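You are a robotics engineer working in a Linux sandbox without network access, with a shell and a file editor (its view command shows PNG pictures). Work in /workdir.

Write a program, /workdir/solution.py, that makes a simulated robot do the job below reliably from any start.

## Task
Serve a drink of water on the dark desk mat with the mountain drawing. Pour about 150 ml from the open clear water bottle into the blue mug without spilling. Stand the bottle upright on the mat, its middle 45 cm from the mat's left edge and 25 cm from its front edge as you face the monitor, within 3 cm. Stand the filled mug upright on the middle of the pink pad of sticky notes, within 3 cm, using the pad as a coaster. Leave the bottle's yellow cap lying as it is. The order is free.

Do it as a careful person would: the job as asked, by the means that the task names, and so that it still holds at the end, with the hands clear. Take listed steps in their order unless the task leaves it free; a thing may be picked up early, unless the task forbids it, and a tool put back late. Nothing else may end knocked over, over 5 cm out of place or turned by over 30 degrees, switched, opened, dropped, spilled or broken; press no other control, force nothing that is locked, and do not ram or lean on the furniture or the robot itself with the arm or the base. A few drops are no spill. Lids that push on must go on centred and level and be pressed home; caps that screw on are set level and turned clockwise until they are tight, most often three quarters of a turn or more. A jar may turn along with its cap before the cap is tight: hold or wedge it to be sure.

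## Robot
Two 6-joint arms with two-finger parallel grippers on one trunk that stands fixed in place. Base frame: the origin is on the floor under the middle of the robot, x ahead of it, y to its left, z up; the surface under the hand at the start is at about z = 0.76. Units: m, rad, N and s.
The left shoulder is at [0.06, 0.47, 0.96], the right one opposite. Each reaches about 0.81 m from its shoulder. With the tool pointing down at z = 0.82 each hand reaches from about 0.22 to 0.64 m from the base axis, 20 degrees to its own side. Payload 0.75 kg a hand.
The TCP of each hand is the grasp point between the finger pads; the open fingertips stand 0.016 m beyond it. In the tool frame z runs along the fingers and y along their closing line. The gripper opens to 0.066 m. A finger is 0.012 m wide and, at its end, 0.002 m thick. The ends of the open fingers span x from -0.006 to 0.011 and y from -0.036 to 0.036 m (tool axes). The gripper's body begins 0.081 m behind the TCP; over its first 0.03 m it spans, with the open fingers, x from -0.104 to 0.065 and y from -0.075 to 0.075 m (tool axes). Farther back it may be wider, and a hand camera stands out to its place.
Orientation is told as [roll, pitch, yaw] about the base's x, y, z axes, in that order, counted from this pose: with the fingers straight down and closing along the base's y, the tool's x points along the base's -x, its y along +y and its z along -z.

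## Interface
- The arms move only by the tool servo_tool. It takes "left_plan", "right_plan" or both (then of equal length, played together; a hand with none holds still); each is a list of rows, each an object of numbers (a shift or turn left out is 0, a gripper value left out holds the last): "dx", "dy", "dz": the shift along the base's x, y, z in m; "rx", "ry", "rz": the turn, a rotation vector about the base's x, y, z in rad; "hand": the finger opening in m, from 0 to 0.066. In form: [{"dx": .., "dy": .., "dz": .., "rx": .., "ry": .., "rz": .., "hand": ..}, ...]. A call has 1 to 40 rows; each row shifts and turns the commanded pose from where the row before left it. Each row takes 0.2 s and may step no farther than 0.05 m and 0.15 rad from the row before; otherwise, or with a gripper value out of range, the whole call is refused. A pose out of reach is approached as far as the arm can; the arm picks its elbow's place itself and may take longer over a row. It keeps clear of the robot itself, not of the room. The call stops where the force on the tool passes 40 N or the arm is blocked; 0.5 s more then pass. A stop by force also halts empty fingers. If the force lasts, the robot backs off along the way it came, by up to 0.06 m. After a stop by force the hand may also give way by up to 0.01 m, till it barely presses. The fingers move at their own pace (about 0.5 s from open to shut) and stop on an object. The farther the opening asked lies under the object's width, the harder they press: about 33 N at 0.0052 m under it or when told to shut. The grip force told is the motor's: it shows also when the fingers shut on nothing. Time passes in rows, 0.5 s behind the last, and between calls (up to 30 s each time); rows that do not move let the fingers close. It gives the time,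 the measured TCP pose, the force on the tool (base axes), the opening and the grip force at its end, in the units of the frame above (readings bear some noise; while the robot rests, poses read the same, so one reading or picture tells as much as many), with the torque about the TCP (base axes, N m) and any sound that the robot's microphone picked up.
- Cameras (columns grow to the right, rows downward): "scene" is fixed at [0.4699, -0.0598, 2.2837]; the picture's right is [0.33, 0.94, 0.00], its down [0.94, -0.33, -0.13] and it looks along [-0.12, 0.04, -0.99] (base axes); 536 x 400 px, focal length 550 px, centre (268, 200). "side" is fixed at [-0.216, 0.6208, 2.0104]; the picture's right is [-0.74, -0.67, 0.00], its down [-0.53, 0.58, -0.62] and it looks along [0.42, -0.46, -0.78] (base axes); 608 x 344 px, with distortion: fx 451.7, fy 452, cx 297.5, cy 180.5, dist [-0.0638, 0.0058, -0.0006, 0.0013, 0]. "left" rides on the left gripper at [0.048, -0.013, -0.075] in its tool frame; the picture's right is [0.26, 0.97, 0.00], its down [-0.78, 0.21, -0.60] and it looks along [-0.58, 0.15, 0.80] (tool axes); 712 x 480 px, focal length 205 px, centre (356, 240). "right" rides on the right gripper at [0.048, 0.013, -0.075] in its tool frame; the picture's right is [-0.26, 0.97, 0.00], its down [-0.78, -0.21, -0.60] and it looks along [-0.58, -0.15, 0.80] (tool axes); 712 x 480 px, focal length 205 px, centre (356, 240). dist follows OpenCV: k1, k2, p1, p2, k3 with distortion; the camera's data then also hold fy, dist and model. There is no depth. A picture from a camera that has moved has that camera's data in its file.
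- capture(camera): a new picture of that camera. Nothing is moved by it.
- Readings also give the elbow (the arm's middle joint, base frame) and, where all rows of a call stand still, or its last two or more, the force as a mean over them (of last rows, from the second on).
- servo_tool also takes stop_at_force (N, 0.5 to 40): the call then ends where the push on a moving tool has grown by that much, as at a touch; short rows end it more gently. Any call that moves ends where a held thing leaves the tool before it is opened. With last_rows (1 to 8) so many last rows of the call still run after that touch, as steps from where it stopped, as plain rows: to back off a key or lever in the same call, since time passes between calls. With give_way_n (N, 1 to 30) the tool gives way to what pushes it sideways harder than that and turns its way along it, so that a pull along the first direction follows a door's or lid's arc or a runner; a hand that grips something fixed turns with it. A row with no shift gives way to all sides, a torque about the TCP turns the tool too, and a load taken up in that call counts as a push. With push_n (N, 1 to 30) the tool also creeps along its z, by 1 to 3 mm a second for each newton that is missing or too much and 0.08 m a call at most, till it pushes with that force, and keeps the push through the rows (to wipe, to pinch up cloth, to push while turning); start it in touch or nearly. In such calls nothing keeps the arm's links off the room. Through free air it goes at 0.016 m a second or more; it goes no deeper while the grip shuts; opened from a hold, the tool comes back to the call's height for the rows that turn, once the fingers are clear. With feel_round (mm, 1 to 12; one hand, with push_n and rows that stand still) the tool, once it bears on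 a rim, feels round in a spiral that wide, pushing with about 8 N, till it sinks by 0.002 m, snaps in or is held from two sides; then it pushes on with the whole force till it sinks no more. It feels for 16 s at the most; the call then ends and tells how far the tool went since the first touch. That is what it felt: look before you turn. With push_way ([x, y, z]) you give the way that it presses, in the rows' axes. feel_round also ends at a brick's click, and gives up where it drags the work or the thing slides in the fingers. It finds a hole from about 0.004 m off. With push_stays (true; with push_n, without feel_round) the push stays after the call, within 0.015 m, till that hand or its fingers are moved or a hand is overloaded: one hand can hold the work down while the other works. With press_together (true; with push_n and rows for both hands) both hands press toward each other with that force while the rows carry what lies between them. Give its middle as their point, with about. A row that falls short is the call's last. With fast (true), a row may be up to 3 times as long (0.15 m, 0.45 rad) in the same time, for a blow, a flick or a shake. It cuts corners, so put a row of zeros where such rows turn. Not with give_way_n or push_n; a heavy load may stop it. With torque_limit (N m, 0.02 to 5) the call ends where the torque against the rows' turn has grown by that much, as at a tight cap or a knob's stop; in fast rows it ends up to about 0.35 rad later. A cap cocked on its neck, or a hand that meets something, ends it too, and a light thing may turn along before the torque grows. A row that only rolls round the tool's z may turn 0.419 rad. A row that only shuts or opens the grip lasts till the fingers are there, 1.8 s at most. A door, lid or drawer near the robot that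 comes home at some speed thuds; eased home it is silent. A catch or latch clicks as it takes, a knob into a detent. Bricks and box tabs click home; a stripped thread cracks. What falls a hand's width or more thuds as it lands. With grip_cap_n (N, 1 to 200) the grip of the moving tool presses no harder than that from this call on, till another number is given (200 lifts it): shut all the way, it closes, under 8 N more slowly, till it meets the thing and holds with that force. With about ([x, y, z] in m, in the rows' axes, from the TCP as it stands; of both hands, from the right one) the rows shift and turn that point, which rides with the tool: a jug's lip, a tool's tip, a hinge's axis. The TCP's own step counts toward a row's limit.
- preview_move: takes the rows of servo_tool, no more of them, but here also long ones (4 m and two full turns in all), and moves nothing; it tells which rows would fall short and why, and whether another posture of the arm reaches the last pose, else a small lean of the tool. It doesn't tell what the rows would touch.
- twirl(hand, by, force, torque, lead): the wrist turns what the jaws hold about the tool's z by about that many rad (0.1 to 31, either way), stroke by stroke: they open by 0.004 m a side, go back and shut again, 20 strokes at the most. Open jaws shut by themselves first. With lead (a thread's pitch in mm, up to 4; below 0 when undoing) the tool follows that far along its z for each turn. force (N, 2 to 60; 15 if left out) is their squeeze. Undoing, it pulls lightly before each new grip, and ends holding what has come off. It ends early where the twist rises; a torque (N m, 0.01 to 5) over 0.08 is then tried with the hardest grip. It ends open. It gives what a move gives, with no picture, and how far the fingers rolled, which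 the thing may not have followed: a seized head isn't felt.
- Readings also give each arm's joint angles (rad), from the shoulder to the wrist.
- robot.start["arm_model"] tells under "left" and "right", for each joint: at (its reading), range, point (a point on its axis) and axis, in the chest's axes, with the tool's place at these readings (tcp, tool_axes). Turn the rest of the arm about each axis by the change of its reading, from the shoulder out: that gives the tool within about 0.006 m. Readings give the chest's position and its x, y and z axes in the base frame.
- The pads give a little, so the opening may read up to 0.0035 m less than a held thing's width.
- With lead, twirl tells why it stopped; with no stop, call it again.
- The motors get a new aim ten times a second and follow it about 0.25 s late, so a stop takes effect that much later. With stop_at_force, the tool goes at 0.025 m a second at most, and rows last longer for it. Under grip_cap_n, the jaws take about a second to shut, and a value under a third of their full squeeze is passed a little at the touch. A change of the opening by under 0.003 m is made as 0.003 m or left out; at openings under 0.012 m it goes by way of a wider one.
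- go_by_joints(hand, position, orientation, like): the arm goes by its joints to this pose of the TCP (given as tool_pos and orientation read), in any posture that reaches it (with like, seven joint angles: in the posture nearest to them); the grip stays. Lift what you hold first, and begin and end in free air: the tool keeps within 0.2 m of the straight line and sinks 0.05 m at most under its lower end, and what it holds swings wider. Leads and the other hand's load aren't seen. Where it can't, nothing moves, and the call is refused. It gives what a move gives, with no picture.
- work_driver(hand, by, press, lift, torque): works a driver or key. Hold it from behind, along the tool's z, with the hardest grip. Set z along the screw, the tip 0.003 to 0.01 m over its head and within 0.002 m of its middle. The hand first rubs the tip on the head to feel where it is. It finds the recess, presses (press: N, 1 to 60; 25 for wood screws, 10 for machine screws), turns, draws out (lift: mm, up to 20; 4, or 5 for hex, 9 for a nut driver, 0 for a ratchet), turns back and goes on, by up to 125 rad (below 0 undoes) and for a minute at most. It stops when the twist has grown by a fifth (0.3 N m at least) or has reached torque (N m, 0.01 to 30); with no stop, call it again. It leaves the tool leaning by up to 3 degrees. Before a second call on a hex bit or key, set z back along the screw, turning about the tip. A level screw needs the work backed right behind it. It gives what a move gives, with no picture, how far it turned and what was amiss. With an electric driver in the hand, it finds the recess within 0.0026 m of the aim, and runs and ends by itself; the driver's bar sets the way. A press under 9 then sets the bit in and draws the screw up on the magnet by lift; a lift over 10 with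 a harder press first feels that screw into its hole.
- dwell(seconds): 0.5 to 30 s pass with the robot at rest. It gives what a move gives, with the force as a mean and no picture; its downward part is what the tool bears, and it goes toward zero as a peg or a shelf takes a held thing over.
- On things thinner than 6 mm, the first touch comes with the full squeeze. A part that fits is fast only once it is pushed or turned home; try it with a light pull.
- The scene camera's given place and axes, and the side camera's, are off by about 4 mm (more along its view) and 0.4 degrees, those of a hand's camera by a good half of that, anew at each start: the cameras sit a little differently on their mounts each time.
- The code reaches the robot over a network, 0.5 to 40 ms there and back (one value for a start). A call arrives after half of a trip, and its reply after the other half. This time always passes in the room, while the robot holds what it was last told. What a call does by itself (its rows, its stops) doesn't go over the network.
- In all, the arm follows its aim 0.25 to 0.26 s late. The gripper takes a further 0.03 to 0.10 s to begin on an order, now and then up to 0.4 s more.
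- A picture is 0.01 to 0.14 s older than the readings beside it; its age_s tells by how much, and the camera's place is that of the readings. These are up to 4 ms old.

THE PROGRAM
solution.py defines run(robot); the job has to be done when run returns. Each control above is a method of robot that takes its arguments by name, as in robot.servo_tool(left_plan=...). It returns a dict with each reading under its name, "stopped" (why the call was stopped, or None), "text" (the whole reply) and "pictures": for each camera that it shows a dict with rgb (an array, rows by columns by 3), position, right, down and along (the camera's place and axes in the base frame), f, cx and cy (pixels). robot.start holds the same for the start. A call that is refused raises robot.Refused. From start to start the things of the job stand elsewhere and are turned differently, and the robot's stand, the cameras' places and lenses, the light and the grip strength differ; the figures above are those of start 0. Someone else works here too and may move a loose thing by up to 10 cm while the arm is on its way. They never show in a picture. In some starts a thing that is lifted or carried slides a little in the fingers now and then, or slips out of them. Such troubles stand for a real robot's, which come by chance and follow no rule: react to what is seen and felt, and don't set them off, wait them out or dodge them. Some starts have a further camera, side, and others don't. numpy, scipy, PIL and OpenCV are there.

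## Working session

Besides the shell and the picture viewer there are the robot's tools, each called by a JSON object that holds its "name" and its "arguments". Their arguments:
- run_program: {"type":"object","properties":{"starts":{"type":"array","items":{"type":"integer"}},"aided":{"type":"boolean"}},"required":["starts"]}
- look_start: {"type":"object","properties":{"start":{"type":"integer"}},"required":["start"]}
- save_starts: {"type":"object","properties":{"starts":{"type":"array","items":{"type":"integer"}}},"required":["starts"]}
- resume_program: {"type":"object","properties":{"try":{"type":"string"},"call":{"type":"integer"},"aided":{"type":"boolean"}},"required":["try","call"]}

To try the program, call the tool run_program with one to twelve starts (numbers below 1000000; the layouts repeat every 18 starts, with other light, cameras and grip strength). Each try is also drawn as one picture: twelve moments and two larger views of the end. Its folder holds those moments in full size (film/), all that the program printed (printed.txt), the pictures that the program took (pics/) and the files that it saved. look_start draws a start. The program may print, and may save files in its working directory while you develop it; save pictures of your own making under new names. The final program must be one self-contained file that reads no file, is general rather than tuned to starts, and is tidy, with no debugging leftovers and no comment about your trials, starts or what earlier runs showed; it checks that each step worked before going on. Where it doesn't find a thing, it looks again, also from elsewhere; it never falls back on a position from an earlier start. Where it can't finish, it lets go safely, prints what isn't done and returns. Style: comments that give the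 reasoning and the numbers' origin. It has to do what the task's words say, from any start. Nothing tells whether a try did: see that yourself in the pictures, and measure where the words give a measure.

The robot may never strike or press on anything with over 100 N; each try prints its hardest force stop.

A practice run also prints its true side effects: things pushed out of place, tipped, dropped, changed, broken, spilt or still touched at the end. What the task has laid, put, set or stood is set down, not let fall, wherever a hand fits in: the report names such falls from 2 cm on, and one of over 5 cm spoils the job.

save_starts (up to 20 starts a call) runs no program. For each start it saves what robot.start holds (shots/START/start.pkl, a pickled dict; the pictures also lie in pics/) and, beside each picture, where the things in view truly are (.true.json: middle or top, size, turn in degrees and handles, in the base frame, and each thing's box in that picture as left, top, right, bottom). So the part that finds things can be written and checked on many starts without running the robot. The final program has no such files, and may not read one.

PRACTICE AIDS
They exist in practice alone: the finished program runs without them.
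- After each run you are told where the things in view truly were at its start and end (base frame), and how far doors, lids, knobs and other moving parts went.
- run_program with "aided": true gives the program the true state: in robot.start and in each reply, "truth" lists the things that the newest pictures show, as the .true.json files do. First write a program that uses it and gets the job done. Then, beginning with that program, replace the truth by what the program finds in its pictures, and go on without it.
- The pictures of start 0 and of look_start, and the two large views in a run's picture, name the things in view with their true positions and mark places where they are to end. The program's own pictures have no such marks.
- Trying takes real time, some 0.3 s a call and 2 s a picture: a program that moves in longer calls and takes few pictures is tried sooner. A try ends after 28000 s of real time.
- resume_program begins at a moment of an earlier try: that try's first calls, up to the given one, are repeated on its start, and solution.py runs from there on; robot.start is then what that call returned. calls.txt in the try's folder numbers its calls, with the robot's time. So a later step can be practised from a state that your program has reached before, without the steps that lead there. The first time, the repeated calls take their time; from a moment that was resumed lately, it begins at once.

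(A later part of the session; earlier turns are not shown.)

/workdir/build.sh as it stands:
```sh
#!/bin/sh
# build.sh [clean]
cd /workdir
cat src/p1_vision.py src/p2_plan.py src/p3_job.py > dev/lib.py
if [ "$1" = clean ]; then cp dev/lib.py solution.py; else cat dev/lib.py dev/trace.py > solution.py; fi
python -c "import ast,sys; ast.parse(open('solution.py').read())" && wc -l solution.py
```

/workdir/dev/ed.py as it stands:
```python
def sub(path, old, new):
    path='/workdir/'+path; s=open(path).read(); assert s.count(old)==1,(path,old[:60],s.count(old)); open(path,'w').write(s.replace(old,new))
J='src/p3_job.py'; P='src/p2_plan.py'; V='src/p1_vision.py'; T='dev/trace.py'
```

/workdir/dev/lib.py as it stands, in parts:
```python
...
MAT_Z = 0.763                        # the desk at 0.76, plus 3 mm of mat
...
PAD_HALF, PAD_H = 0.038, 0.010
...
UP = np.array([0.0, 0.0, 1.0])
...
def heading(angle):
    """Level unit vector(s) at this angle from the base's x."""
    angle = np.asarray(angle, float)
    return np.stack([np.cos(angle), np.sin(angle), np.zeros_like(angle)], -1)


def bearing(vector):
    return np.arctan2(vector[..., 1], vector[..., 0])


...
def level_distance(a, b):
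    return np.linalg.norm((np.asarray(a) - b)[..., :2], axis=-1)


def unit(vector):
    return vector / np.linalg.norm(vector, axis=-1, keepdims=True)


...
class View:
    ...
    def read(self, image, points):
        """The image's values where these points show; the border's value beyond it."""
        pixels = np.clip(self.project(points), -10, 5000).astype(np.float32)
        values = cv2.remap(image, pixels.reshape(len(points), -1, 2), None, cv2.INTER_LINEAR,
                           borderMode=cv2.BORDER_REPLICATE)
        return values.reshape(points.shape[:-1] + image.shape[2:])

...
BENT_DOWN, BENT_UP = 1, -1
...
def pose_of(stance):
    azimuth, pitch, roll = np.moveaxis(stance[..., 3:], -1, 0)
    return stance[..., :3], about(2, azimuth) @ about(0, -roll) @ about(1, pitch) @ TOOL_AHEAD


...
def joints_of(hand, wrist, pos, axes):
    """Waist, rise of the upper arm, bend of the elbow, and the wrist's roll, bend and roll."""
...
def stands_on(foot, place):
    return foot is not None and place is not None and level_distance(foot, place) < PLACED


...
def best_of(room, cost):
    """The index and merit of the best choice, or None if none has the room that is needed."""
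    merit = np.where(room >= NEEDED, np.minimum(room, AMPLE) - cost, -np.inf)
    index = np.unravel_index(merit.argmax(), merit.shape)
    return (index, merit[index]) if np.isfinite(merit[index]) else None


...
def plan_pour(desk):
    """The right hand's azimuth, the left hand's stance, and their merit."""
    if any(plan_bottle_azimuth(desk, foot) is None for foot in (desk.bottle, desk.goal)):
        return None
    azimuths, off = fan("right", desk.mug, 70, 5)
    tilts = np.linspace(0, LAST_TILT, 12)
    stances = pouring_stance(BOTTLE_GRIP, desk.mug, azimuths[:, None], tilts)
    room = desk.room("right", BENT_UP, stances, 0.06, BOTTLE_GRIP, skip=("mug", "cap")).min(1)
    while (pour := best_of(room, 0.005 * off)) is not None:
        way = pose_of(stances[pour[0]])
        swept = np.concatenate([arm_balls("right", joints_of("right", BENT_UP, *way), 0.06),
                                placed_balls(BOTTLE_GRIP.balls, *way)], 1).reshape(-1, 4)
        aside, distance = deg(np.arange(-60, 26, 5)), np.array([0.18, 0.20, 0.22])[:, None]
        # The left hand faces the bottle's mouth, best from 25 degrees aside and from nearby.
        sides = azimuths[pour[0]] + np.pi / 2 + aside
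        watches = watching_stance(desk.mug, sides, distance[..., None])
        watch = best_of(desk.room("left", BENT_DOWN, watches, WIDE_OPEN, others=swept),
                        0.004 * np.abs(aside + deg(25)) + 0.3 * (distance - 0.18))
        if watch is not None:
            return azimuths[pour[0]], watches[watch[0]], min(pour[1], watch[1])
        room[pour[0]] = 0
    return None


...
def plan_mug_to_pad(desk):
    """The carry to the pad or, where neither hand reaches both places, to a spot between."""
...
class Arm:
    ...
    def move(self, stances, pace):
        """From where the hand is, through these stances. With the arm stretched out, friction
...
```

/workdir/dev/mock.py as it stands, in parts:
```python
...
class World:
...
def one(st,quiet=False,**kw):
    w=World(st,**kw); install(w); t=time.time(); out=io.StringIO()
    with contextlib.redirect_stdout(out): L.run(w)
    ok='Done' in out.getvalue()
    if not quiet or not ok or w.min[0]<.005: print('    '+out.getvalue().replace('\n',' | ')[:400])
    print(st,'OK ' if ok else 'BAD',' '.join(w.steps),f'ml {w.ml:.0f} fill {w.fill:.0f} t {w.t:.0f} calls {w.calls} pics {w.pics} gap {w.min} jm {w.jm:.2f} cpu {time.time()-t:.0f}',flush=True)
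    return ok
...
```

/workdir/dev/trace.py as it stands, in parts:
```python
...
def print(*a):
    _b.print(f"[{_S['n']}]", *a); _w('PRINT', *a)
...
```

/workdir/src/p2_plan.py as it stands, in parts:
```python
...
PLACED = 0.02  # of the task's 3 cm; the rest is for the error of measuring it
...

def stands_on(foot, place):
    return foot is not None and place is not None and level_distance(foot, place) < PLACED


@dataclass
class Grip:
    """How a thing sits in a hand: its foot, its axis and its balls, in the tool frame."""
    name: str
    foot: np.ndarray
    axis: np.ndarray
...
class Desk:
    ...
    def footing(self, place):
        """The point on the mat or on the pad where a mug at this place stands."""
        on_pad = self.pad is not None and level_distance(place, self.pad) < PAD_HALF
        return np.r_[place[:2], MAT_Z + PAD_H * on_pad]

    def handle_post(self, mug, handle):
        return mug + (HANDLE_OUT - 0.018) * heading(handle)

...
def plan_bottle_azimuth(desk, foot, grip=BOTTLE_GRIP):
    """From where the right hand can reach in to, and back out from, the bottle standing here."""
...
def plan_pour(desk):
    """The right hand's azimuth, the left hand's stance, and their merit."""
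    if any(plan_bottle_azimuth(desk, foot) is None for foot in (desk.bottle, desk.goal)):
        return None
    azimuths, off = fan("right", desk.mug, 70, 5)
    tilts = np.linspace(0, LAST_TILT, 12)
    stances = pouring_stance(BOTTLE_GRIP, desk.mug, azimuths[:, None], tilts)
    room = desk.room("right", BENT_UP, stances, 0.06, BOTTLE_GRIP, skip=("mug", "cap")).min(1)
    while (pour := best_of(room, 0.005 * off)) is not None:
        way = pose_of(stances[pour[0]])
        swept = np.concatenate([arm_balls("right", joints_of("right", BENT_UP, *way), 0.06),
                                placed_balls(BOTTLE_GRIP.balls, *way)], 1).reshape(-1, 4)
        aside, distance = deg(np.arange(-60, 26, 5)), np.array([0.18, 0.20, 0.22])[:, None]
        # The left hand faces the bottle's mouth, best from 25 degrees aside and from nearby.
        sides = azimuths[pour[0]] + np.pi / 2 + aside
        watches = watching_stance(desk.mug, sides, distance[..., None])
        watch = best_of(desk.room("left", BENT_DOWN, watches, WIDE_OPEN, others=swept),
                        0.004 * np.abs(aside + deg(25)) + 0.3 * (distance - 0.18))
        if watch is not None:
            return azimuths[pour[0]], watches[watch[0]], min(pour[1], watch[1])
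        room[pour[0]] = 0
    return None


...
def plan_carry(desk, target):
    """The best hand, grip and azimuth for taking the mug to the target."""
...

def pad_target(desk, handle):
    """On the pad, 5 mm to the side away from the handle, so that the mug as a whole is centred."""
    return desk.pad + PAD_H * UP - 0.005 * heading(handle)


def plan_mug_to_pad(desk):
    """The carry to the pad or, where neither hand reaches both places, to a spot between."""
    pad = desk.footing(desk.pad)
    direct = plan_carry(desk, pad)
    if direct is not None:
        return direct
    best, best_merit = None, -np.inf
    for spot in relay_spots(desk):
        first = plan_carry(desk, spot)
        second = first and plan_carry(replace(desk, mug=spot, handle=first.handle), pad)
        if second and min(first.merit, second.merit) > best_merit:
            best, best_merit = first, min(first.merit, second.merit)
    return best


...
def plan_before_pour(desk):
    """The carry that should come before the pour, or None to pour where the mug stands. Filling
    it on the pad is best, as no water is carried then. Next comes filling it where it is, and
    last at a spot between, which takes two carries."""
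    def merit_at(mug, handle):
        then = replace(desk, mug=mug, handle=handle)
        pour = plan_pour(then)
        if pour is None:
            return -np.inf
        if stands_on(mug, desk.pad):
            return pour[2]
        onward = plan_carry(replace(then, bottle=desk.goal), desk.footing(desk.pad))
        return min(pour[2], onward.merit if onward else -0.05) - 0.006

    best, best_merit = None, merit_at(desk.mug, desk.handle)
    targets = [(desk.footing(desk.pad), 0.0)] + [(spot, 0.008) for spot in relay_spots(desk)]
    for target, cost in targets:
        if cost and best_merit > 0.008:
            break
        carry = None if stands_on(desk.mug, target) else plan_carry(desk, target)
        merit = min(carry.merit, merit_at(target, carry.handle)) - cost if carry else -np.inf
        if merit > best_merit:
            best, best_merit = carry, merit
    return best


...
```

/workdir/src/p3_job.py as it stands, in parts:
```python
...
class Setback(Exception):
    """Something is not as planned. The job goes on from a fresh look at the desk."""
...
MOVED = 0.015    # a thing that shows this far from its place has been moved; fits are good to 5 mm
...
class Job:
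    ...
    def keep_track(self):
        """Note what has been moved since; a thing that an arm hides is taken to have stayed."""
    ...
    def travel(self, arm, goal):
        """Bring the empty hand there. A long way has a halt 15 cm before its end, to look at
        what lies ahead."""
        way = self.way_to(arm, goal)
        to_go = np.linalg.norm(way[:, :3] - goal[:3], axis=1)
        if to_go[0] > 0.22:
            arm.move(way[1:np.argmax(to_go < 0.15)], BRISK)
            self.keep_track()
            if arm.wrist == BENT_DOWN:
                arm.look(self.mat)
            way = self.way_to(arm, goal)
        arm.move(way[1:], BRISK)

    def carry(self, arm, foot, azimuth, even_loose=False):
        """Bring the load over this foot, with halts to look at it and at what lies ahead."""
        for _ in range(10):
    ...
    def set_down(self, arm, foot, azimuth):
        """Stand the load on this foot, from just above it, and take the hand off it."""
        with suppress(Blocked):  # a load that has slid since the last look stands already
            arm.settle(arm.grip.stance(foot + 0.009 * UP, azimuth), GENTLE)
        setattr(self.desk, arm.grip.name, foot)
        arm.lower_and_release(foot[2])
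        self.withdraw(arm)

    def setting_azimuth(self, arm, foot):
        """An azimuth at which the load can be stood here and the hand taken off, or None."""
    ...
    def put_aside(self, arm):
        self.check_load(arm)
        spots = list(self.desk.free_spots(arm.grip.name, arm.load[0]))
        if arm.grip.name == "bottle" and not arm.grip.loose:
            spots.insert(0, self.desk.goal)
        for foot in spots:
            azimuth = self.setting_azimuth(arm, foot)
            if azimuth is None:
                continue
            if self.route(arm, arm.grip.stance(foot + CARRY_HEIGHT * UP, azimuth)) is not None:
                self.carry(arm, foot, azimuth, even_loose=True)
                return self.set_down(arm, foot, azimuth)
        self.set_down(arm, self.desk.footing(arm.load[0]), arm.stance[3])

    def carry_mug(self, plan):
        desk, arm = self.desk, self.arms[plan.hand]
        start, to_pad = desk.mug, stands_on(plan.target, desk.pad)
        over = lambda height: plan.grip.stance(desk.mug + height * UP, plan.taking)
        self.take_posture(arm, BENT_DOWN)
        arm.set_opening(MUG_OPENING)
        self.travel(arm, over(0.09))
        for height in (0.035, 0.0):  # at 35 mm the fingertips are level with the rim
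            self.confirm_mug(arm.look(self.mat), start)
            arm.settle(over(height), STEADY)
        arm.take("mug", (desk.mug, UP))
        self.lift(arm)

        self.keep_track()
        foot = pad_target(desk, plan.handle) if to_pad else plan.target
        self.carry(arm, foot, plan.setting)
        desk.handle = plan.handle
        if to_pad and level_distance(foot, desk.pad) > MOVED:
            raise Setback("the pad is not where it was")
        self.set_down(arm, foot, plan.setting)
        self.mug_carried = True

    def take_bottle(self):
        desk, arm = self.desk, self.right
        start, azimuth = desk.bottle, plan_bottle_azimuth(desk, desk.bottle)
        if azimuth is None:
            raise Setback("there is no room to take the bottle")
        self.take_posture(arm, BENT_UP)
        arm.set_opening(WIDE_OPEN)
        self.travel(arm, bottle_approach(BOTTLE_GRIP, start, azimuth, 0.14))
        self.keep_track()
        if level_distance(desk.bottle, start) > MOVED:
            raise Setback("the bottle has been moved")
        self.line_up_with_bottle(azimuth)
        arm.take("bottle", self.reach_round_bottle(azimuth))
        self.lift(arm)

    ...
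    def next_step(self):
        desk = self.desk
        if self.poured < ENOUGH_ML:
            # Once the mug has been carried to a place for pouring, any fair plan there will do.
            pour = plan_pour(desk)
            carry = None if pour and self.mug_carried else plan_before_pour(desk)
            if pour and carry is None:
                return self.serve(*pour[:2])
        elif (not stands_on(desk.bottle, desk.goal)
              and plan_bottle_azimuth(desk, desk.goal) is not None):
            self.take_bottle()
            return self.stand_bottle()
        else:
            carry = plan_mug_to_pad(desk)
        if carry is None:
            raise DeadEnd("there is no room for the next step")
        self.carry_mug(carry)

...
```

```bash
cd /workdir; python - <<'E'
import sys; sys.path.insert(0,'dev')
from ed import *
sub(P,"""    while (pour := best_of(room, 0.005 * off)) is not None:
""","""    # The straighter the elbow, the more force the joints' friction reads as: 20 N at a bend of
    # 1.5 rad, but over 30 N at 0.9 rad, which is too near the 40 N that stop a move.
    bend = joints_of("right", BENT_UP, *pose_of(stances))[..., 2].min(1)
    cost = 0.005 * off + 0.1 * np.maximum(1.35 - bend, 0)
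    while (pour := best_of(room, cost)) is not None:
""")
E
./build.sh; cd dev; sed -n 60,120p mock.py
```

```text
1793 solution.py
                s.w[h]=r['hand']
                if r['hand']==0:
                    for n,wd,ok in(('mug',.004,abs(level_distance(p,s.d.mug)-.037)<.012),('bottle',.056,level_distance(p,s.d.bottle)<.01)):
                        if ok: s.held[h]=(Grip.seen(n,(getattr(s.d,n),UP),(p,R)),R.T@heading(s.d.handle)); s.w[h]=wd; s.steps.append(h[0]+n[0])
                else: s.held[h]=None; s.axis=dict(mug=UP,bottle=UP)
            q=joints_of(h,s.wrist[h],*s.pose[h]); s.jm=min(s.jm,joint_margin(q)) if s.t>12 else s.jm
            near=[n for n,rr in(('mug',.09),('bottle',.075)) if level_distance(p,getattr(s.d,n))<rr or (s.held[h] and s.held[h][0].name==n)]
            if s.axis['bottle'][2]<.99: near+=['bottle']
            o='left' if h=='right' else 'right'; b=arm_balls(h,q,s.w[h]); gap=min(s.d.gap(b,tuple(near)+(('handle',) if 'mug' in near else ())),gap_between(b,arm_balls(o,joints_of(o,s.wrist[o],*s.pose[o]),s.w[o])))
            if s.held[h]: gap=min(gap,s.d.gap(placed_balls(s.held[h][0].balls,p,R),('mat','pad',s.held[h][0].name,'handle' if s.held[h][0].name=='mug' else '')))
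            if s.t>12: s.min=min(s.min,(round(float(gap),3),f'{h}@{s.t:.0f}'))
            s.tick(.2)
            if s.move and not any(x and x[0].name==s.move[0] for x in s.held.values()) and level_distance(p,getattr(s.d,s.move[0]))<s.move[1] and s.t>12 and not (s.move[0]=='pad' and level_distance(s.d.mug,s.d.pad)<.06): s.nudge(s.move[0]); s.move=None
        s.tick(.5); return s.reply()
def install(w):
    L.View=FakeView; L.MatMap=FakeMap; L.find_mat=lambda v:(w.d.middle,0.,0.); L.mount_error=lambda v:np.zeros(3)
    def finder(n):
        def f(v,c,half,base=0):
            p=getattr(w.d,n)
            if n=='pad' and level_distance(w.d.mug,p)<.03: return c,0.
            return (np.r_[p[:2],MAT_Z+base],.9) if np.all(np.abs(p-c)[:2]<=half) else (c,0.)
        return f
    L.find_pad,L.find_cap,L.find_bottle,L.find_mug=map(finder,('pad','cap','bottle','mug'))
    L.fit_rim=lambda v,f,*a:(np.r_[w.d.mug[:2],f[2]],.8) if level_distance(f,w.d.mug)<.01 else (f,0.)
    L.find_handle=lambda v,f:w.d.handle
    L.fit_label=lambda v,b,*a:((w.d.bottle,w.axis['bottle']),.6) if np.linalg.norm(b[0]-w.d.bottle)<.02 else (b,0.)
    L.fit_ring=L.fit_label; L.fit_mug=lambda v,m,s:((w.d.mug,w.axis['mug']),.9); L.fit_bottle=lambda v,b,s:((w.d.bottle,w.axis['bottle']),1.4) if np.linalg.norm(b[0]-w.d.bottle)<.02 else (b,0.)
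    for T in (L.FINDERS,L.CLOSE_FITS):
        for k in T: T[k]=(getattr(L,('find_' if T is L.FINDERS else 'fit_')+k),T[k][1])
    L.water_in_mug=lambda v,f:w.ml if w.ml>30 else None
def one(st,quiet=False,**kw):
    w=World(st,**kw); install(w); t=time.time(); out=io.StringIO()
    with contextlib.redirect_stdout(out): L.run(w)
    ok='Done' in out.getvalue()
    if not quiet or not ok or w.min[0]<.005: print('    '+out.getvalue().replace('\n',' | ')[:400])
    print(st,'OK ' if ok else 'BAD',' '.join(w.steps),f'ml {w.ml:.0f} fill {w.fill:.0f} t {w.t:.0f} calls {w.calls} pics {w.pics} gap {w.min} jm {w.jm:.2f} cpu {time.time()-t:.0f}',flush=True)
    return ok
if __name__=='__main__':
    mode=sys.argv[1]; seed=int(sys.argv[2]); sts=list(map(int,sys.argv[3:])) or range(18)
    for st in sts:
        rng=np.random.default_rng(st+100*seed)
        if mode=='plain': one(st,True,rng=rng)
        elif mode=='slide': one(st,False,rng=rng,slide=.012)
        elif mode=='slip': one(st,True,rng=rng,slip=[['mug','bottle'][rng.integers(2)],rng.integers(0,25)])
        else: one(st,True,rng=rng,move=(mode,rng.uniform(.12,.35)))
```

```bash
cd /workdir/dev; python - <<'E'
s=open('mock.py').read()
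s=s.replace("            if s.axis['bottle'][2]<.99: near+=['bottle']\n","            if s.axis['bottle'][2]<.99: near+=['bottle']; s.bend=min(getattr(s,'bend',9),q[2])\n")
s=s.replace("jm {w.jm:.2f} cpu","jm {w.jm:.2f} bend {getattr(w,\"bend\",0):.2f} cpu")
open('mock.py','w').write(s)
E
(python mock.py plain 1 > /tmp/a1.txt; python mock.py bottle 3 > /tmp/a3.txt) 2>&1 & (python mock.py mug 2 > /tmp/a2.txt;  python mock.py mug 5 > /tmp/a4.txt) 2>&1; wait; cut -c1-150 /tmp/a1.txt; for f in 2 3 4; do echo; grep -v '##' /tmp/a$f.txt | awk '{printf "%s %s ", $1,$2; for(i=3;$i!="ml"&&i<=NF;i++) printf "%s,",$i; for(i=1;i<=NF;i++) if($i=="bend") printf " %s", $(i+1); printf " | "}' | cut -c1-900; done
```

```text
0 OK  lm rb ml 150 fill 444 t 137 calls 81 pics 74 gap (0.013, 'right@91') jm 0.26 bend 1.73 cpu 2
1 OK  lm rb ml 154 fill 468 t 137 calls 80 pics 74 gap (0.012, 'right@111') jm 0.27 bend 1.89 cpu 2
2 OK  lm rb ml 153 fill 295 t 144 calls 87 pics 80 gap (0.012, 'right@118') jm 0.31 bend 1.60 cpu 2
3 OK  lm rb ml 152 fill 329 t 146 calls 86 pics 79 gap (0.013, 'right@95') jm 0.26 bend 2.13 cpu 2
4 OK  lm rb ml 151 fill 444 t 147 calls 84 pics 78 gap (0.013, 'right@133') jm 0.31 bend 2.17 cpu 3
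5 OK  lm rb ml 156 fill 400 t 142 calls 81 pics 77 gap (0.013, 'right@103') jm 0.25 bend 2.18 cpu 3
6 OK  lm rb ml 151 fill 476 t 141 calls 82 pics 76 gap (0.012, 'right@100') jm 0.26 bend 2.19 cpu 2
7 OK  lm rb ml 153 fill 403 t 136 calls 81 pics 75 gap (0.005, 'right@107') jm 0.27 bend 1.88 cpu 3
8 OK  lm rb rm ml 151 fill 448 t 179 calls 100 pics 94 gap (0.01, 'right@99') jm 0.25 bend 1.75 cpu 4
9 OK  lm rb rm ml 151 fill 380 t 172 calls 101 pics 89 gap (0.012, 'right@112') jm 0.29 bend 1.75 cpu 3
10 OK  lm rb rm ml 150 fill 465 t 164 calls 95 pics 85 gap (0.012, 'right@107') jm 0.26 bend 2.04 cpu 4
11 OK  lm rb ml 151 fill 294 t 155 calls 90 pics 89 gap (0.013, 'right@101') jm 0.28 bend 2.15 cpu 6
12 OK  lm rb ml 152 fill 286 t 151 calls 90 pics 85 gap (0.008, 'right@123') jm 0.25 bend 2.05 cpu 2
13 OK  lm rb ml 150 fill 276 t 148 calls 88 pics 84 gap (0.014, 'right@114') jm 0.25 bend 2.19 cpu 2
14 OK  lm rb ml 157 fill 420 t 138 calls 82 pics 76 gap (0.011, 'right@92') jm 0.30 bend 1.75 cpu 3
15 OK  lm rb rm ml 149 fill 415 t 177 calls 103 pics 93 gap (0.006, 'right@111') jm 0.25 bend 1.67 cpu 5
16 OK  rb rm ml 150 fill 298 t 147 calls 85 pics 85 gap (0.011, 'right@60') jm 0.25 bend 1.61 cpu 5
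17 OK  lm rb ml 155 fill 453 t 136 calls 78 pics 74 gap (0.01, 'right@106') jm 0.26 bend 1.96 cpu 2

0 OK lm,rb, 1.73 | 1 OK lm,rb, 1.90 | 2 OK lm,rb, 1.60 | 3 OK lm,rb, 2.13 | 4 OK lm,rb, 2.17 | 5 OK rm,rb, 2.17 | 6 OK lm,rb, 2.18 | 7 OK lm,rb, 1.88 | 8 OK lm,rb,rm, 1.75 | 9 OK lm,rb,rm, 1.75 | 10 OK lm,rb,rm, 2.05 | 11 OK lm,rb, 2.14 | 12 OK lm,rb, 2.04 | 13 OK lm,rb, 2.18 | 14 OK lm,rb, 1.73 | 15 OK lm,rb,rm, 1.67 | 16 OK lm,rb,rm, 1.67 | 17 OK lm,rb, 1.94 | 

0 OK lm,rb, 1.73 | 1 OK lm,rb, 1.90 | 2 OK lm,rb, 1.60 | 3 OK lm,rb, 2.14 | 4 OK lm,rm,rb,rm, 1.40 | 5 OK lm,rb, 2.17 | 6 OK lm,rb, 2.19 | 7 OK lm,rb, 1.87 | 8 OK lm,rb,rm, 1.75 | 9 OK lm,rb,rm, 1.76 | 10 OK lm,rb,rm, 2.04 | 11 OK lm,rb, 2.14 | 12 OK lm,rb, 2.05 | 13 OK lm,rb, 2.19 | 14 OK lm,rb, 1.74 | 15 OK lm,rb,rm, 1.67 | 16 OK rb,rm, 1.61 | 17 OK lm,rb, 1.96 | 

0 OK lm,rb, 1.73 | 1 OK lm,rb, 1.89 | 2 OK lm,rb, 1.60 | 3 OK lm,rb, 2.13 | 4 OK lm,rb, 2.17 | 5 OK lm,rb, 2.17 | 6 OK lm,rb, 2.18 | 7 OK lm,rb, 1.87 | 8 OK lm,rb,rm, 1.81 | 9 OK lm,rb,rm, 1.76 | 10 OK lm,rb,rm, 2.04 | 11 OK lm,rb, 2.15 | 12 OK lm,rb, 2.04 | 13 OK lm,rb, 2.19 | 14 OK lm,rb, 1.74 | 15 OK lm,rb,rm, 1.36 | 16 OK lm,rb,rm, 1.67 | 17 OK lm,rb, 1.96 | 
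```

```bash
cd /workdir/dev; cat > mock2.py <<'E'
from mock import *
import mock
W0=World.__init__
def init(s,st,rng=None,**k):
    W0(s,st,rng=rng,**k)
    for n in ('pad','mug','bottle','cap'): setattr(s.d,n,getattr(s.d,n)+np.r_[rng.normal(0,.005,2),0])
World.__init__=init
for seed in range(int(sys.argv[1]),int(sys.argv[2])):
    for st in (4,10,11,12,8):
        rng=np.random.default_rng(st+100*seed); one(st,True,rng=rng,move=('mug',rng.uniform(.12,.35)) if seed%2 else None)
E
python mock2.py 0 8 > /tmp/a1.txt 2>&1 & python mock2.py 8 16 > /tmp/a2.txt 2>&1; wait;  cat /tmp/a1.txt /tmp/a2.txt | grep -E '^[0-9]' | sort -n -s -k1,1 | awk '{printf "%s %s ", $1,$2; for(i=3;$i!="ml"&&i<=NF;i++) printf "%s,",$i; for(i=1;i<=NF;i++) if($i=="bend") printf " %s", $(i+1); printf " | "}'; echo; grep -h -B1 -E "BAD|Trace|Error" /tmp/a1.txt /tmp/a2.txt | cut -c1-400
```

```text
4 OK lm,rb,rm, 1.39 | 4 OK lm,rb,rm, 1.38 | 4 OK lm,rb,rm, 1.56 | 4 OK lm,rb, 2.02 | 4 OK lm,rb, 2.02 | 4 OK rb,lm, 1.47 | 4 OK lm,rb, 2.00 | 4 OK rb,lm, 1.46 | 4 OK lm,rb,rm, 1.40 | 4 OK lm,rb,rm, 1.56 | 4 OK lm,rb, 2.16 | 4 OK lm,rb,rm, 1.57 | 4 OK lm,rb, 2.18 | 4 OK lm,rb, 2.17 | 4 OK lm,rb, 2.03 | 4 OK lm,rb,rm, 1.40 | 8 BAD lm,rb, 1.75 | 8 BAD rb, 1.20 | 8 BAD rb, 1.41 | 8 OK lm,rb,rm, 1.67 | 8 OK lm,rb,rm, 1.82 | 8 OK rb,rm, 1.49 | 8 OK lm,rb,rm, 1.75 | 8 OK lm,rb,rm, 1.81 | 8 BAD rb, 1.44 | 8 OK lm,rb,rm, 1.75 | 8 OK lm,rb,rm, 1.67 | 8 OK rb,rm, 1.83 | 8 OK lm,rb,rm, 1.89 | 8 OK lm,rb,rm, 1.72 | 8 OK lm,rb,rm, 1.75 | 8 BAD lm,rb, 1.76 | 10 OK lm,rb,rm, 2.05 | 10 OK rb,rm, 1.39 | 10 OK rb,lm, 1.29 | 10 OK lm,rb,rm, 1.39 | 10 OK lm,rb,rm, 1.39 | 10 OK lm,rb,rm, 1.37 | 10 OK lm,rb,rm, 1.92 | 10 OK rb,lm, 1.40 | 10 OK lm,rb,rm, 1.93 | 10 OK lm,rb,rm, 2.05 | 10 OK rb,lm, 1.22 | 10 OK lm,rb,rm, 2.05 | 10 OK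 rb,lm, 1.24 | 10 OK lm,rb,rm, 2.05 | 10 OK lm,rb,rm, 2.05 | 10 OK lm,rb,rm, 2.00 | 11 OK lm,rb, 2.15 | 11 OK lm,rb, 2.14 | 11 OK lm,rb, 2.16 | 11 OK lm,rb, 2.16 | 11 OK lm,rb, 2.15 | 11 OK lm,rb, 2.15 | 11 OK lm,rb, 2.13 | 11 OK lm,rb, 2.14 | 11 OK lm,rb, 2.14 | 11 OK lm,rb, 2.16 | 11 OK lm,rb, 2.14 | 11 OK lm,rb, 2.16 | 11 OK lm,rb, 2.16 | 11 OK lm,rb, 2.13 | 11 OK lm,rb, 2.16 | 11 OK lm,rb, 2.21 | 12 OK lm,rb,rm, 1.48 | 12 OK lm,rb,lm, 1.60 | 12 OK lm,rb, 2.03 | 12 OK lm,rb, 2.07 | 12 OK lm,rb,lm, 1.60 | 12 OK lm,rb,lm, 1.61 | 12 OK lm,rb, 2.05 | 12 OK rb,lm, 1.38 | 12 OK lm,rb,rm, 1.39 | 12 OK lm,rb,rm, 1.39 | 12 OK lm,rb, 2.04 | 12 OK lm,rb, 2.02 | 12 OK lm,rb, 2.05 | 12 OK rb,lm, 1.39 | 12 OK lm,rb,lm, 1.61 | 12 OK lm,rb,lm, 1.61 | 
    The mug holds 148 ml. | Setback: there is no room for the next step. | Setback: there is no room for the next step. | Setback: there is no room for the next step. | Not done: stand the mug on the pad | 
8 BAD lm rb ml 148 fill 332 t 151 calls 87 pics 87 gap (0.011, 'right@105') jm 0.25 bend 1.75 cpu 9
--
       ## moved mug to [0.503 0.045] at 13 | Setback: the mug is not where it was. | The mug now stands at [0.503 0.045]. | The mug holds 152 ml. | Setback: there is no room for the next step. | Setback: there is no room for the next step. | Setback: there is no room for the next step. | Not done: stand the mug on the pad | 
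8 BAD rb ml 152 fill 399 t 121 calls 65 pics 72 gap (0.014, 'right@69') jm 0.25 bend 1.20 cpu 10
--
    The mug holds 155 ml. | Setback: there is no room for the next step. | Setback: there is no room for the next step. | Setback: there is no room for the next step. | Not done: stand the mug on the pad | 
8 BAD rb ml 155 fill 470 t 109 calls 63 pics 67 gap (0.013, 'right@79') jm 0.25 bend 1.41 cpu 9
--
    The mug holds 150 ml. | Setback: there is no room for the next step. | Setback: there is no room for the next step. | Setback: there is no room for the next step. | Not done: stand the mug on the pad | 
8 BAD rb ml 150 fill 354 t 115 calls 66 pics 72 gap (0.008, 'right@78') jm 0.25 bend 1.44 cpu 8
--
       ## moved mug to [0.487 0.06 ] at 14 | Setback: the mug is not where it was. | The mug now stands at [0.487 0.06 ]. | The mug holds 156 ml. | Setback: there is no room for the next step. | Setback: there is no room for the next step. | Setback: there is no room for the next step. | Not done: stand the mug on the pad | 
8 BAD lm rb ml 156 fill 401 t 159 calls 87 pics 89 gap (0.01, 'right@115') jm 0.25 bend 1.76 cpu 8
```

```bash
cd /workdir/dev; cat > t1.py <<'E'
from mock import *
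for st in range(18):
    w=World(st,rng=np.random.default_rng(0)); d=w.d
    print(st,'pad-goal %.0f'%(1000*level_distance(d.pad,d.goal)),end='; ')
print()
for st in (8,10,2,4):
    w=World(st,rng=np.random.default_rng(0)); d=w.d
    for mug,h in ((d.mug,d.handle),(np.array([.33,.03 if st==8 else .1,MAT_Z]),np.pi/2)):
        for dist in (.105,.1,.095,.09,.087,.084,.08,.075):
            e=replace(d,mug=mug,handle=h,bottle=d.pad+dist*unit(d.goal-d.pad)); p=plan_mug_to_pad(e)
            print(f'{dist}:',p and f'{p.hand[0]} {p.merit*1000:.0f} h{np.degrees(p.handle):.0f} {"pad" if stands_on(p.target,d.pad) else "relay"}',end=' | ')
        print()
E
python t1.py
```

```text
0 pad-goal 212; 1 pad-goal 200; 2 pad-goal 161; 3 pad-goal 163; 4 pad-goal 118; 5 pad-goal 202; 6 pad-goal 208; 7 pad-goal 172; 8 pad-goal 94; 9 pad-goal 230; 10 pad-goal 106; 11 pad-goal 219; 12 pad-goal 154; 13 pad-goal 195; 14 pad-goal 190; 15 pad-goal 145; 16 pad-goal 169; 17 pad-goal 211; 
0.105: r 9 h91 pad | 0.1: r 9 h91 pad | 0.095: r 4 h91 pad | 0.09: r -1 h91 pad | 0.087: r -4 h91 pad | 0.084: None | 0.08: None | 0.075: None | 
0.105: r 25 h82 pad | 0.1: r 21 h82 pad | 0.095: r 16 h82 pad | 0.09: r 12 h82 pad | 0.087: r 9 h82 pad | 0.084: None | 0.08: None | 0.075: None | 
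0.105: l 12 h109 pad | 0.1: l 7 h109 pad | 0.095: l 4 h94 pad | 0.09: l -1 h94 pad | 0.087: None | 0.084: None | 0.08: None | 0.075: None | 
0.105: r 14 h92 pad | 0.1: r 9 h92 pad | 0.095: r 5 h92 pad | 0.09: l -0 h82 pad | 0.087: None | 0.084: None | 0.08: None | 0.075: None | 
0.105: None | 0.1: None | 0.095: None | 0.09: None | 0.087: None | 0.084: None | 0.08: None | 0.075: None | 
0.105: l 27 h89 pad | 0.1: l 22 h89 pad | 0.095: l 17 h89 pad | 0.09: l 12 h89 pad | 0.087: None | 0.084: None | 0.08: None | 0.075: None | 
0.105: l 13 h98 pad | 0.1: l 9 h98 pad | 0.095: l 4 h98 pad | 0.09: l -1 h83 pad | 0.087: None | 0.084: None | 0.08: None | 0.075: None | 
0.105: r 13 h94 pad | 0.1: r 9 h94 pad | 0.095: r 5 h79 pad | 0.09: l -0 h81 pad | 0.087: None | 0.084: None | 0.08: None | 0.075: None | 
```

```bash
cd /workdir; python - <<'E'
import sys; sys.path.insert(0,'dev')
from ed import *
sub(P,"""def stands_on(foot, place):
    return foot is not None and place is not None and level_distance(foot, place) < PLACED
""","""def stands_on(foot, place):
    return foot is not None and place is not None and level_distance(foot, place) < PLACED


def apart(place, neighbour, wanted, most):
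    \"\"\"The place, moved by no more than most so as to have the wanted distance from a neighbour.\"\"\"
    lack = wanted - level_distance(place, neighbour)
    return place + np.clip(lack, 0, most) * heading(bearing(place - neighbour))
""")
sub(P,"""    def handle_post(self, mug, handle):
""","""    # The mug and the bottle need 87 mm from axis to axis, and the bottle lands up to 15 mm off
    # its aim. Where the pad lies that near to the goal, each gives way by part of its 3 cm.
    @property
    def bottle_aim(self):
        return apart(self.goal, self.pad, 0.11, 0.008)

    @property
    def mug_aim(self):
        on_pad = self.footing(self.pad)
        return apart(on_pad, self.bottle, 0.097, 0.012 * stands_on(self.bottle, self.goal))

    def handle_post(self, mug, handle):
""")
sub(P,"""for foot in (desk.bottle, desk.goal)):""","""for foot in (desk.bottle, desk.bottle_aim)):""")
sub(P,'''def pad_target(desk, handle):
    """On the pad, 5 mm to the side away from the handle, so that the mug as a whole is centred."""
    return desk.pad + PAD_H * UP - 0.005 * heading(handle)


''','')
sub(P,"""    pad = desk.footing(desk.pad)
    direct = plan_carry(desk, pad)
""","""    direct = plan_carry(desk, desk.mug_aim)
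""")
sub(P,"""handle=first.handle), pad)""","""handle=first.handle), desk.mug_aim)""")
sub(P,"""        onward = plan_carry(replace(then, bottle=desk.goal), desk.footing(desk.pad))
""","""        then.bottle = desk.bottle_aim
        onward = plan_carry(then, then.mug_aim)
""")
sub(P,"""    targets = [(desk.footing(desk.pad), 0.0)] + [""","""    targets = [(desk.mug_aim, 0.0)] + [""")
sub(J,"""        foot = pad_target(desk, plan.handle) if to_pad else plan.target
        self.carry(arm, foot, plan.setting)
        desk.handle = plan.handle
        if to_pad and level_distance(foot, desk.pad) > MOVED:
""","""        # On the pad it stands 5 mm to the side away from its handle, so as to centre the whole.
        pad, foot = desk.pad, desk.mug_aim - 0.005 * heading(plan.handle) if to_pad else plan.target
        self.carry(arm, foot, plan.setting)
        desk.handle = plan.handle
        if to_pad and level_distance(pad, desk.pad) > MOVED:
""")
sub(J,"""        pad, foot = desk.pad, desk.mug_aim - 0.005 * heading(plan.handle) if to_pad else plan.target
""","""        foot = desk.mug_aim - 0.005 * heading(plan.handle) if to_pad else plan.target
        pad = desk.pad
""")
sub(J,"""spots.insert(0, self.desk.goal)""","""spots.insert(0, self.desk.bottle_aim)""")
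sub(J,"""        desk, arm = self.desk, self.right
        self.keep_track()
        azimuth = self.setting_azimuth(arm, desk.goal)
        if azimuth is None:
            raise Setback("the bottle's place is not free")
        self.carry(arm, desk.goal, azimuth)
        self.set_down(arm, desk.goal, azimuth)
""","""        self.keep_track()
        arm, foot = self.right, self.desk.bottle_aim
        azimuth = self.setting_azimuth(arm, foot)
        if azimuth is None:
            raise Setback("the bottle's place is not free")
        self.carry(arm, foot, azimuth)
        self.set_down(arm, foot, azimuth)
""")
sub(J,"""plan_bottle_azimuth(desk, desk.goal) is not None""","""plan_bottle_azimuth(desk, desk.bottle_aim) is not None""")
E
grep -n "goal" src/p2_plan.py src/p3_job.py | grep -v "arm, goal\|goal\[" ; awk 'length>100 {print FILENAME":"FNR": ("length") "$0}' src/*.py; ./build.sh; cd dev
python - <<'E'
s=open('mock.py').read()
s=s.replace("jm {w.jm:.2f} bend","jm {w.jm:.2f} off {level_distance(w.d.bottle,w.d.goal)*1000:.0f}/{level_distance(w.d.mug,w.d.pad)*1000:.0f}/{level_distance(w.d.mug+.018*heading(w.d.handle),w.d.pad)*1000:.0f} bend")
open('mock.py','w').write(s)
E
cat > ms.sh <<'E'
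#!/bin/sh
cat "$@" | grep -E '^[0-9]' | sort -n -s -k1,1 | awk '{printf "%s %s ", $1,$2; for(i=3;$i!="ml"&&i<=NF;i++) printf "%s,",$i; for(i=1;i<=NF;i++) if($i=="off") printf " %s", $(i+1); printf " | "}'; echo; grep -h -B1 -E "BAD|Trace|Error" "$@" | cut -c1-400
E
chmod +x ms.sh
python mock2.py 0 8 > /tmp/a1.txt 2>&1 & python mock2.py 8 16 > /tmp/a2.txt 2>&1; wait; ./ms.sh /tmp/a1.txt /tmp/a2.txt
```

```text
src/p2_plan.py:187:    goal: np.ndarray
src/p2_plan.py:200:    # its aim. Where the pad lies that near to the goal, each gives way by part of its 3 cm.
src/p2_plan.py:203:        return apart(self.goal, self.pad, 0.11, 0.008)
src/p2_plan.py:208:        return apart(on_pad, self.bottle, 0.097, 0.012 * stands_on(self.bottle, self.goal))
src/p2_plan.py:253:        bottle's goal; the nearest come first."""
src/p2_plan.py:259:        return spots[(gaps > 0.03) & (level_distance(spots, self.goal) > 0.11)]
src/p3_job.py:267:        goal = (middle + (BOTTLE_FROM_FRONT - MAT_HALF[0]) * heading(yaw)
src/p3_job.py:269:        self.desk = Desk(middle, goal)
src/p3_job.py:369:        ends = np.array([arm.stance, goal])
src/p3_job.py:654:                "stand the bottle on its place": desk and stands_on(desk.bottle, desk.goal),
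src/p3_job.py:666:        elif (not stands_on(desk.bottle, desk.goal)
1807 solution.py
4 OK lm,rb,rm, 0/5/13 | 4 OK lm,rb,rm, 0/5/13 | 4 OK lm,rb,rm, 2/4/14 | 4 OK lm,rb, 1/3/15 | 4 OK lm,rb, 1/5/13 | 4 OK rb,lm, 1/4/14 | 4 OK lm,rb, 0/4/14 | 4 OK rb,lm, 1/7/11 | 4 OK lm,rb,rm, 1/6/12 | 4 OK lm,rb,rm, 1/6/12 | 4 OK lm,rb, 0/3/15 | 4 OK lm,rb,rm, 0/4/14 | 4 OK lm,rb, 1/5/13 | 4 OK lm,rb, 1/5/13 | 4 OK lm,rb, 1/5/13 | 4 OK lm,rb,rm, 2/5/13 | 8 OK lm,rb,rm, 7/6/13 | 8 OK lm,rb,rm, 9/9/14 | 8 OK lm,rb,rm, 8/9/16 | 8 OK rb,rm, 7/5/13 | 8 OK lm,rb,rm, 8/5/13 | 8 OK rb,rm, 8/5/13 | 8 OK lm,rb,rm, 8/5/13 | 8 OK lm,rb,rm, 7/6/12 | 8 OK lm,rb,rm, 6/13/15 | 8 OK lm,rb,rm, 7/6/12 | 8 OK lm,rb,rm, 7/5/13 | 8 OK rb,rm, 7/5/13 | 8 OK lm,rb,rm, 7/6/12 | 8 OK lm,rb,rm, 8/5/13 | 8 OK lm,rb,rm, 8/5/13 | 8 OK lm,rb,rm, 7/6/13 | 10 OK lm,rb,rm, 3/6/12 | 10 OK rb,rm, 1/5/13 | 10 OK rb,lm, 0/6/12 | 10 OK lm,rb,rm, 0/6/12 | 10 OK lm,rb,rm, 0/5/13 | 10 OK lm,rb,rm, 0/4/14 | 10 OK rb,lm, 7/5/13 | 10 OK rb,lm, 2/4/14 | 10 OK rb,lm, 8/5/13 | 10 OK lm,rb,rm, 8/5/13 | 10 OK rb,lm, 1/5/13 | 10 OK lm,rb,rm, 11/5/13 | 10 OK rb,lm, 0/4/14 | 10 OK lm,rb,rm, 8/6/12 | 10 OK rb,lm, 4/4/14 | 10 OK lm,rb,rm, 8/6/12 | 11 OK lm,rb, 0/3/15 | 11 OK lm,rb, 1/6/12 | 11 OK lm,rb, 0/6/12 | 11 OK lm,rb, 1/3/15 | 11 OK lm,rb, 1/8/11 | 11 OK lm,rb, 1/6/12 | 11 OK lm,rb, 1/5/13 | 11 OK lm,rb, 0/3/15 | 11 OK lm,rb, 0/5/13 | 11 OK lm,rb, 0/4/15 | 11 OK lm,rb, 1/5/13 | 11 OK lm,rb, 0/5/13 | 11 OK lm,rb, 1/4/14 | 11 OK lm,rb, 1/4/14 | 11 OK lm,rb, 1/5/13 | 11 OK lm,rb, 1/3/16 | 12 OK lm,rb,rm, 3/5/13 | 12 OK lm,rb,lm, 0/4/15 | 12 OK lm,rb, 1/4/14 | 12 OK lm,rb, 1/7/11 | 12 OK lm,rb,lm, 0/3/15 | 12 OK lm,rb,lm, 2/4/14 | 12 OK lm,rb, 1/4/14 | 12 OK rb,lm, 0/8/10 | 12 OK lm,rb,rm, 0/4/14 | 12 OK lm,rb,rm, 1/5/13 | 12 OK lm,rb, 0/4/14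 | 12 OK lm,rb, 0/3/16 | 12 OK lm,rb, 0/4/14 | 12 OK rb,lm, 1/6/12 | 12 OK lm,rb,lm, 0/6/12 | 12 OK lm,rb,lm, 2/5/13 | 
```

```bash
cd /workdir/dev; cat > mock3.py <<'E'
from mock import *
W0=World.__init__; S0=World.servo_tool
def init(s,st,rng=None,**k):
    W0(s,st,rng=rng,**k)
    for n in ('pad','mug','bottle','cap'): setattr(s.d,n,getattr(s.d,n)+np.r_[rng.normal(0,.003,2),0])
def servo(s,**kw):
    before={h:x and x[0].name for h,x in s.held.items()}; r=S0(s,**kw)
    for h,n in before.items():
        if n and not s.held[h]: setattr(s.d,n,getattr(s.d,n)+np.r_[s.rng.normal(0,.007 if n=='bottle' else .003,2),0])
    return r
World.__init__=init; World.servo_tool=servo
for seed in range(int(sys.argv[1]),int(sys.argv[2])):
    for st in range(18):
        rng=np.random.default_rng(st+100*seed); print('seed',seed)
        one(st,True,rng=rng,move=[None,('mug',rng.uniform(.08,.35)),('mug',rng.uniform(.08,.2)),('bottle',rng.uniform(.12,.35))][seed%4],slide=.006*(seed%3==0))
E
(python mock3.py 0 12 > /tmp/a1.txt 2>&1 & python mock3.py 12 24 > /tmp/a2.txt 2>&1; wait); cat /tmp/a1.txt /tmp/a2.txt | grep -c ' OK '; grep -h -B2 -E "BAD|Trace|Error" /tmp/a1.txt /tmp/a2.txt | cut -c1-450
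```

```text
Still running in the background as job /tmp/bash_jobs.1000/a748d89cb59f (pid 6163).
```

```bash
cat /tmp/bash_jobs.1000/a748d89cb59f/stdout | cut -c1-500; cat /tmp/a1.txt /tmp/a2.txt | grep -E '^[0-9]+ (OK|BAD)' | awk '{for(i=1;i<=NF;i++){ if($i=="gap"){g=$(i+1); gsub(/[(,]/,"",g)}; if($i=="bend") b=$(i+1); if($i=="off"){split($(i+1),o,"/")} }; if(g<0.004||b<1.15||o[3]>24) print}' | cut -c1-170
```

```text
429
seed 1
       ## moved mug to [0.356 0.236] at 14 | Setback: the mug is not where it was. | The mug now stands at [0.356 0.236]. | Setback: there is no room for the next step. | Setback: there is no room for the next step. | Setback: there is no room for the next step. | Not done: pour the drink; stand the bottle on its place | 
12 BAD lm ml 0 fill 264 t 53 calls 26 pics 27 gap (0.01, 'left@40') jm 0.28 off 183/12/8 bend 0.00 cpu 2
--
seed 13
       ## moved mug to [ 0.533 -0.008] at 12 | The mug now stands at [ 0.533 -0.008]. | Setback: the mug is not where it was. | Setback: there is no room for the next step. | Setback: there is no room for the next step. | Setback: there is no room for the next step. | Not done: pour the drink; stand the bottle on its place; stand the mug on the pad | 
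2 BAD  ml 0 fill 385 t 21 calls 6 pics 13 gap (0.076, 'left@14') jm 0.47 off 86/184/180 bend 0.00 cpu 2
--
seed 13
       ## moved mug to [0.364 0.245] at 13 | Setback: the mug is not where it was. | The mug now stands at [0.364 0.245]. | The mug holds 150 ml. | The bottle now stands at [ 0.449 -0.039]. | Setback: there is no room to take the bottle. | Setback: there is no room to take the bottle. | Setback: there is no room to take the bottle. | Setback: there is no room to take the bottle. | Setback: there is no
4 BAD lm rb ml 150 fill 268 t 173 calls 96 pics 106 gap (0.012, 'right@107') jm 0.31 off 21/3/18 bend 2.17 cpu 2
14 OK  lm rb ml 150 fill 449 t 135 calls 79 pics 74 gap (0.003, 'right@107') jm 0.29 off 4/9/10 bend 1.75 cpu 1
12 BAD lm ml 0 fill 264 t 53 calls 26 pics 27 gap (0.01, 'left@40') jm 0.28 off 183/12/8 bend 0.00 cpu 2
2 BAD  ml 0 fill 385 t 21 calls 6 pics 13 gap (0.076, 'left@14') jm 0.47 off 86/184/180 bend 0.00 cpu 2
14 OK  lm rb ml 148 fill 409 t 136 calls 81 pics 75 gap (0.001, 'right@109') jm 0.28 off 6/7/13 bend 1.72 cpu 2
8 OK  lm rb rm ml 150 fill 278 t 205 calls 116 pics 106 gap (-0.001, 'right@49') jm 0.22 off 1/10/9 bend 1.68 cpu 4
14 OK  lm rb ml 149 fill 301 t 142 calls 86 pics 81 gap (0.001, 'right@115') jm 0.29 off 7/9/10 bend 1.74 cpu 3
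```

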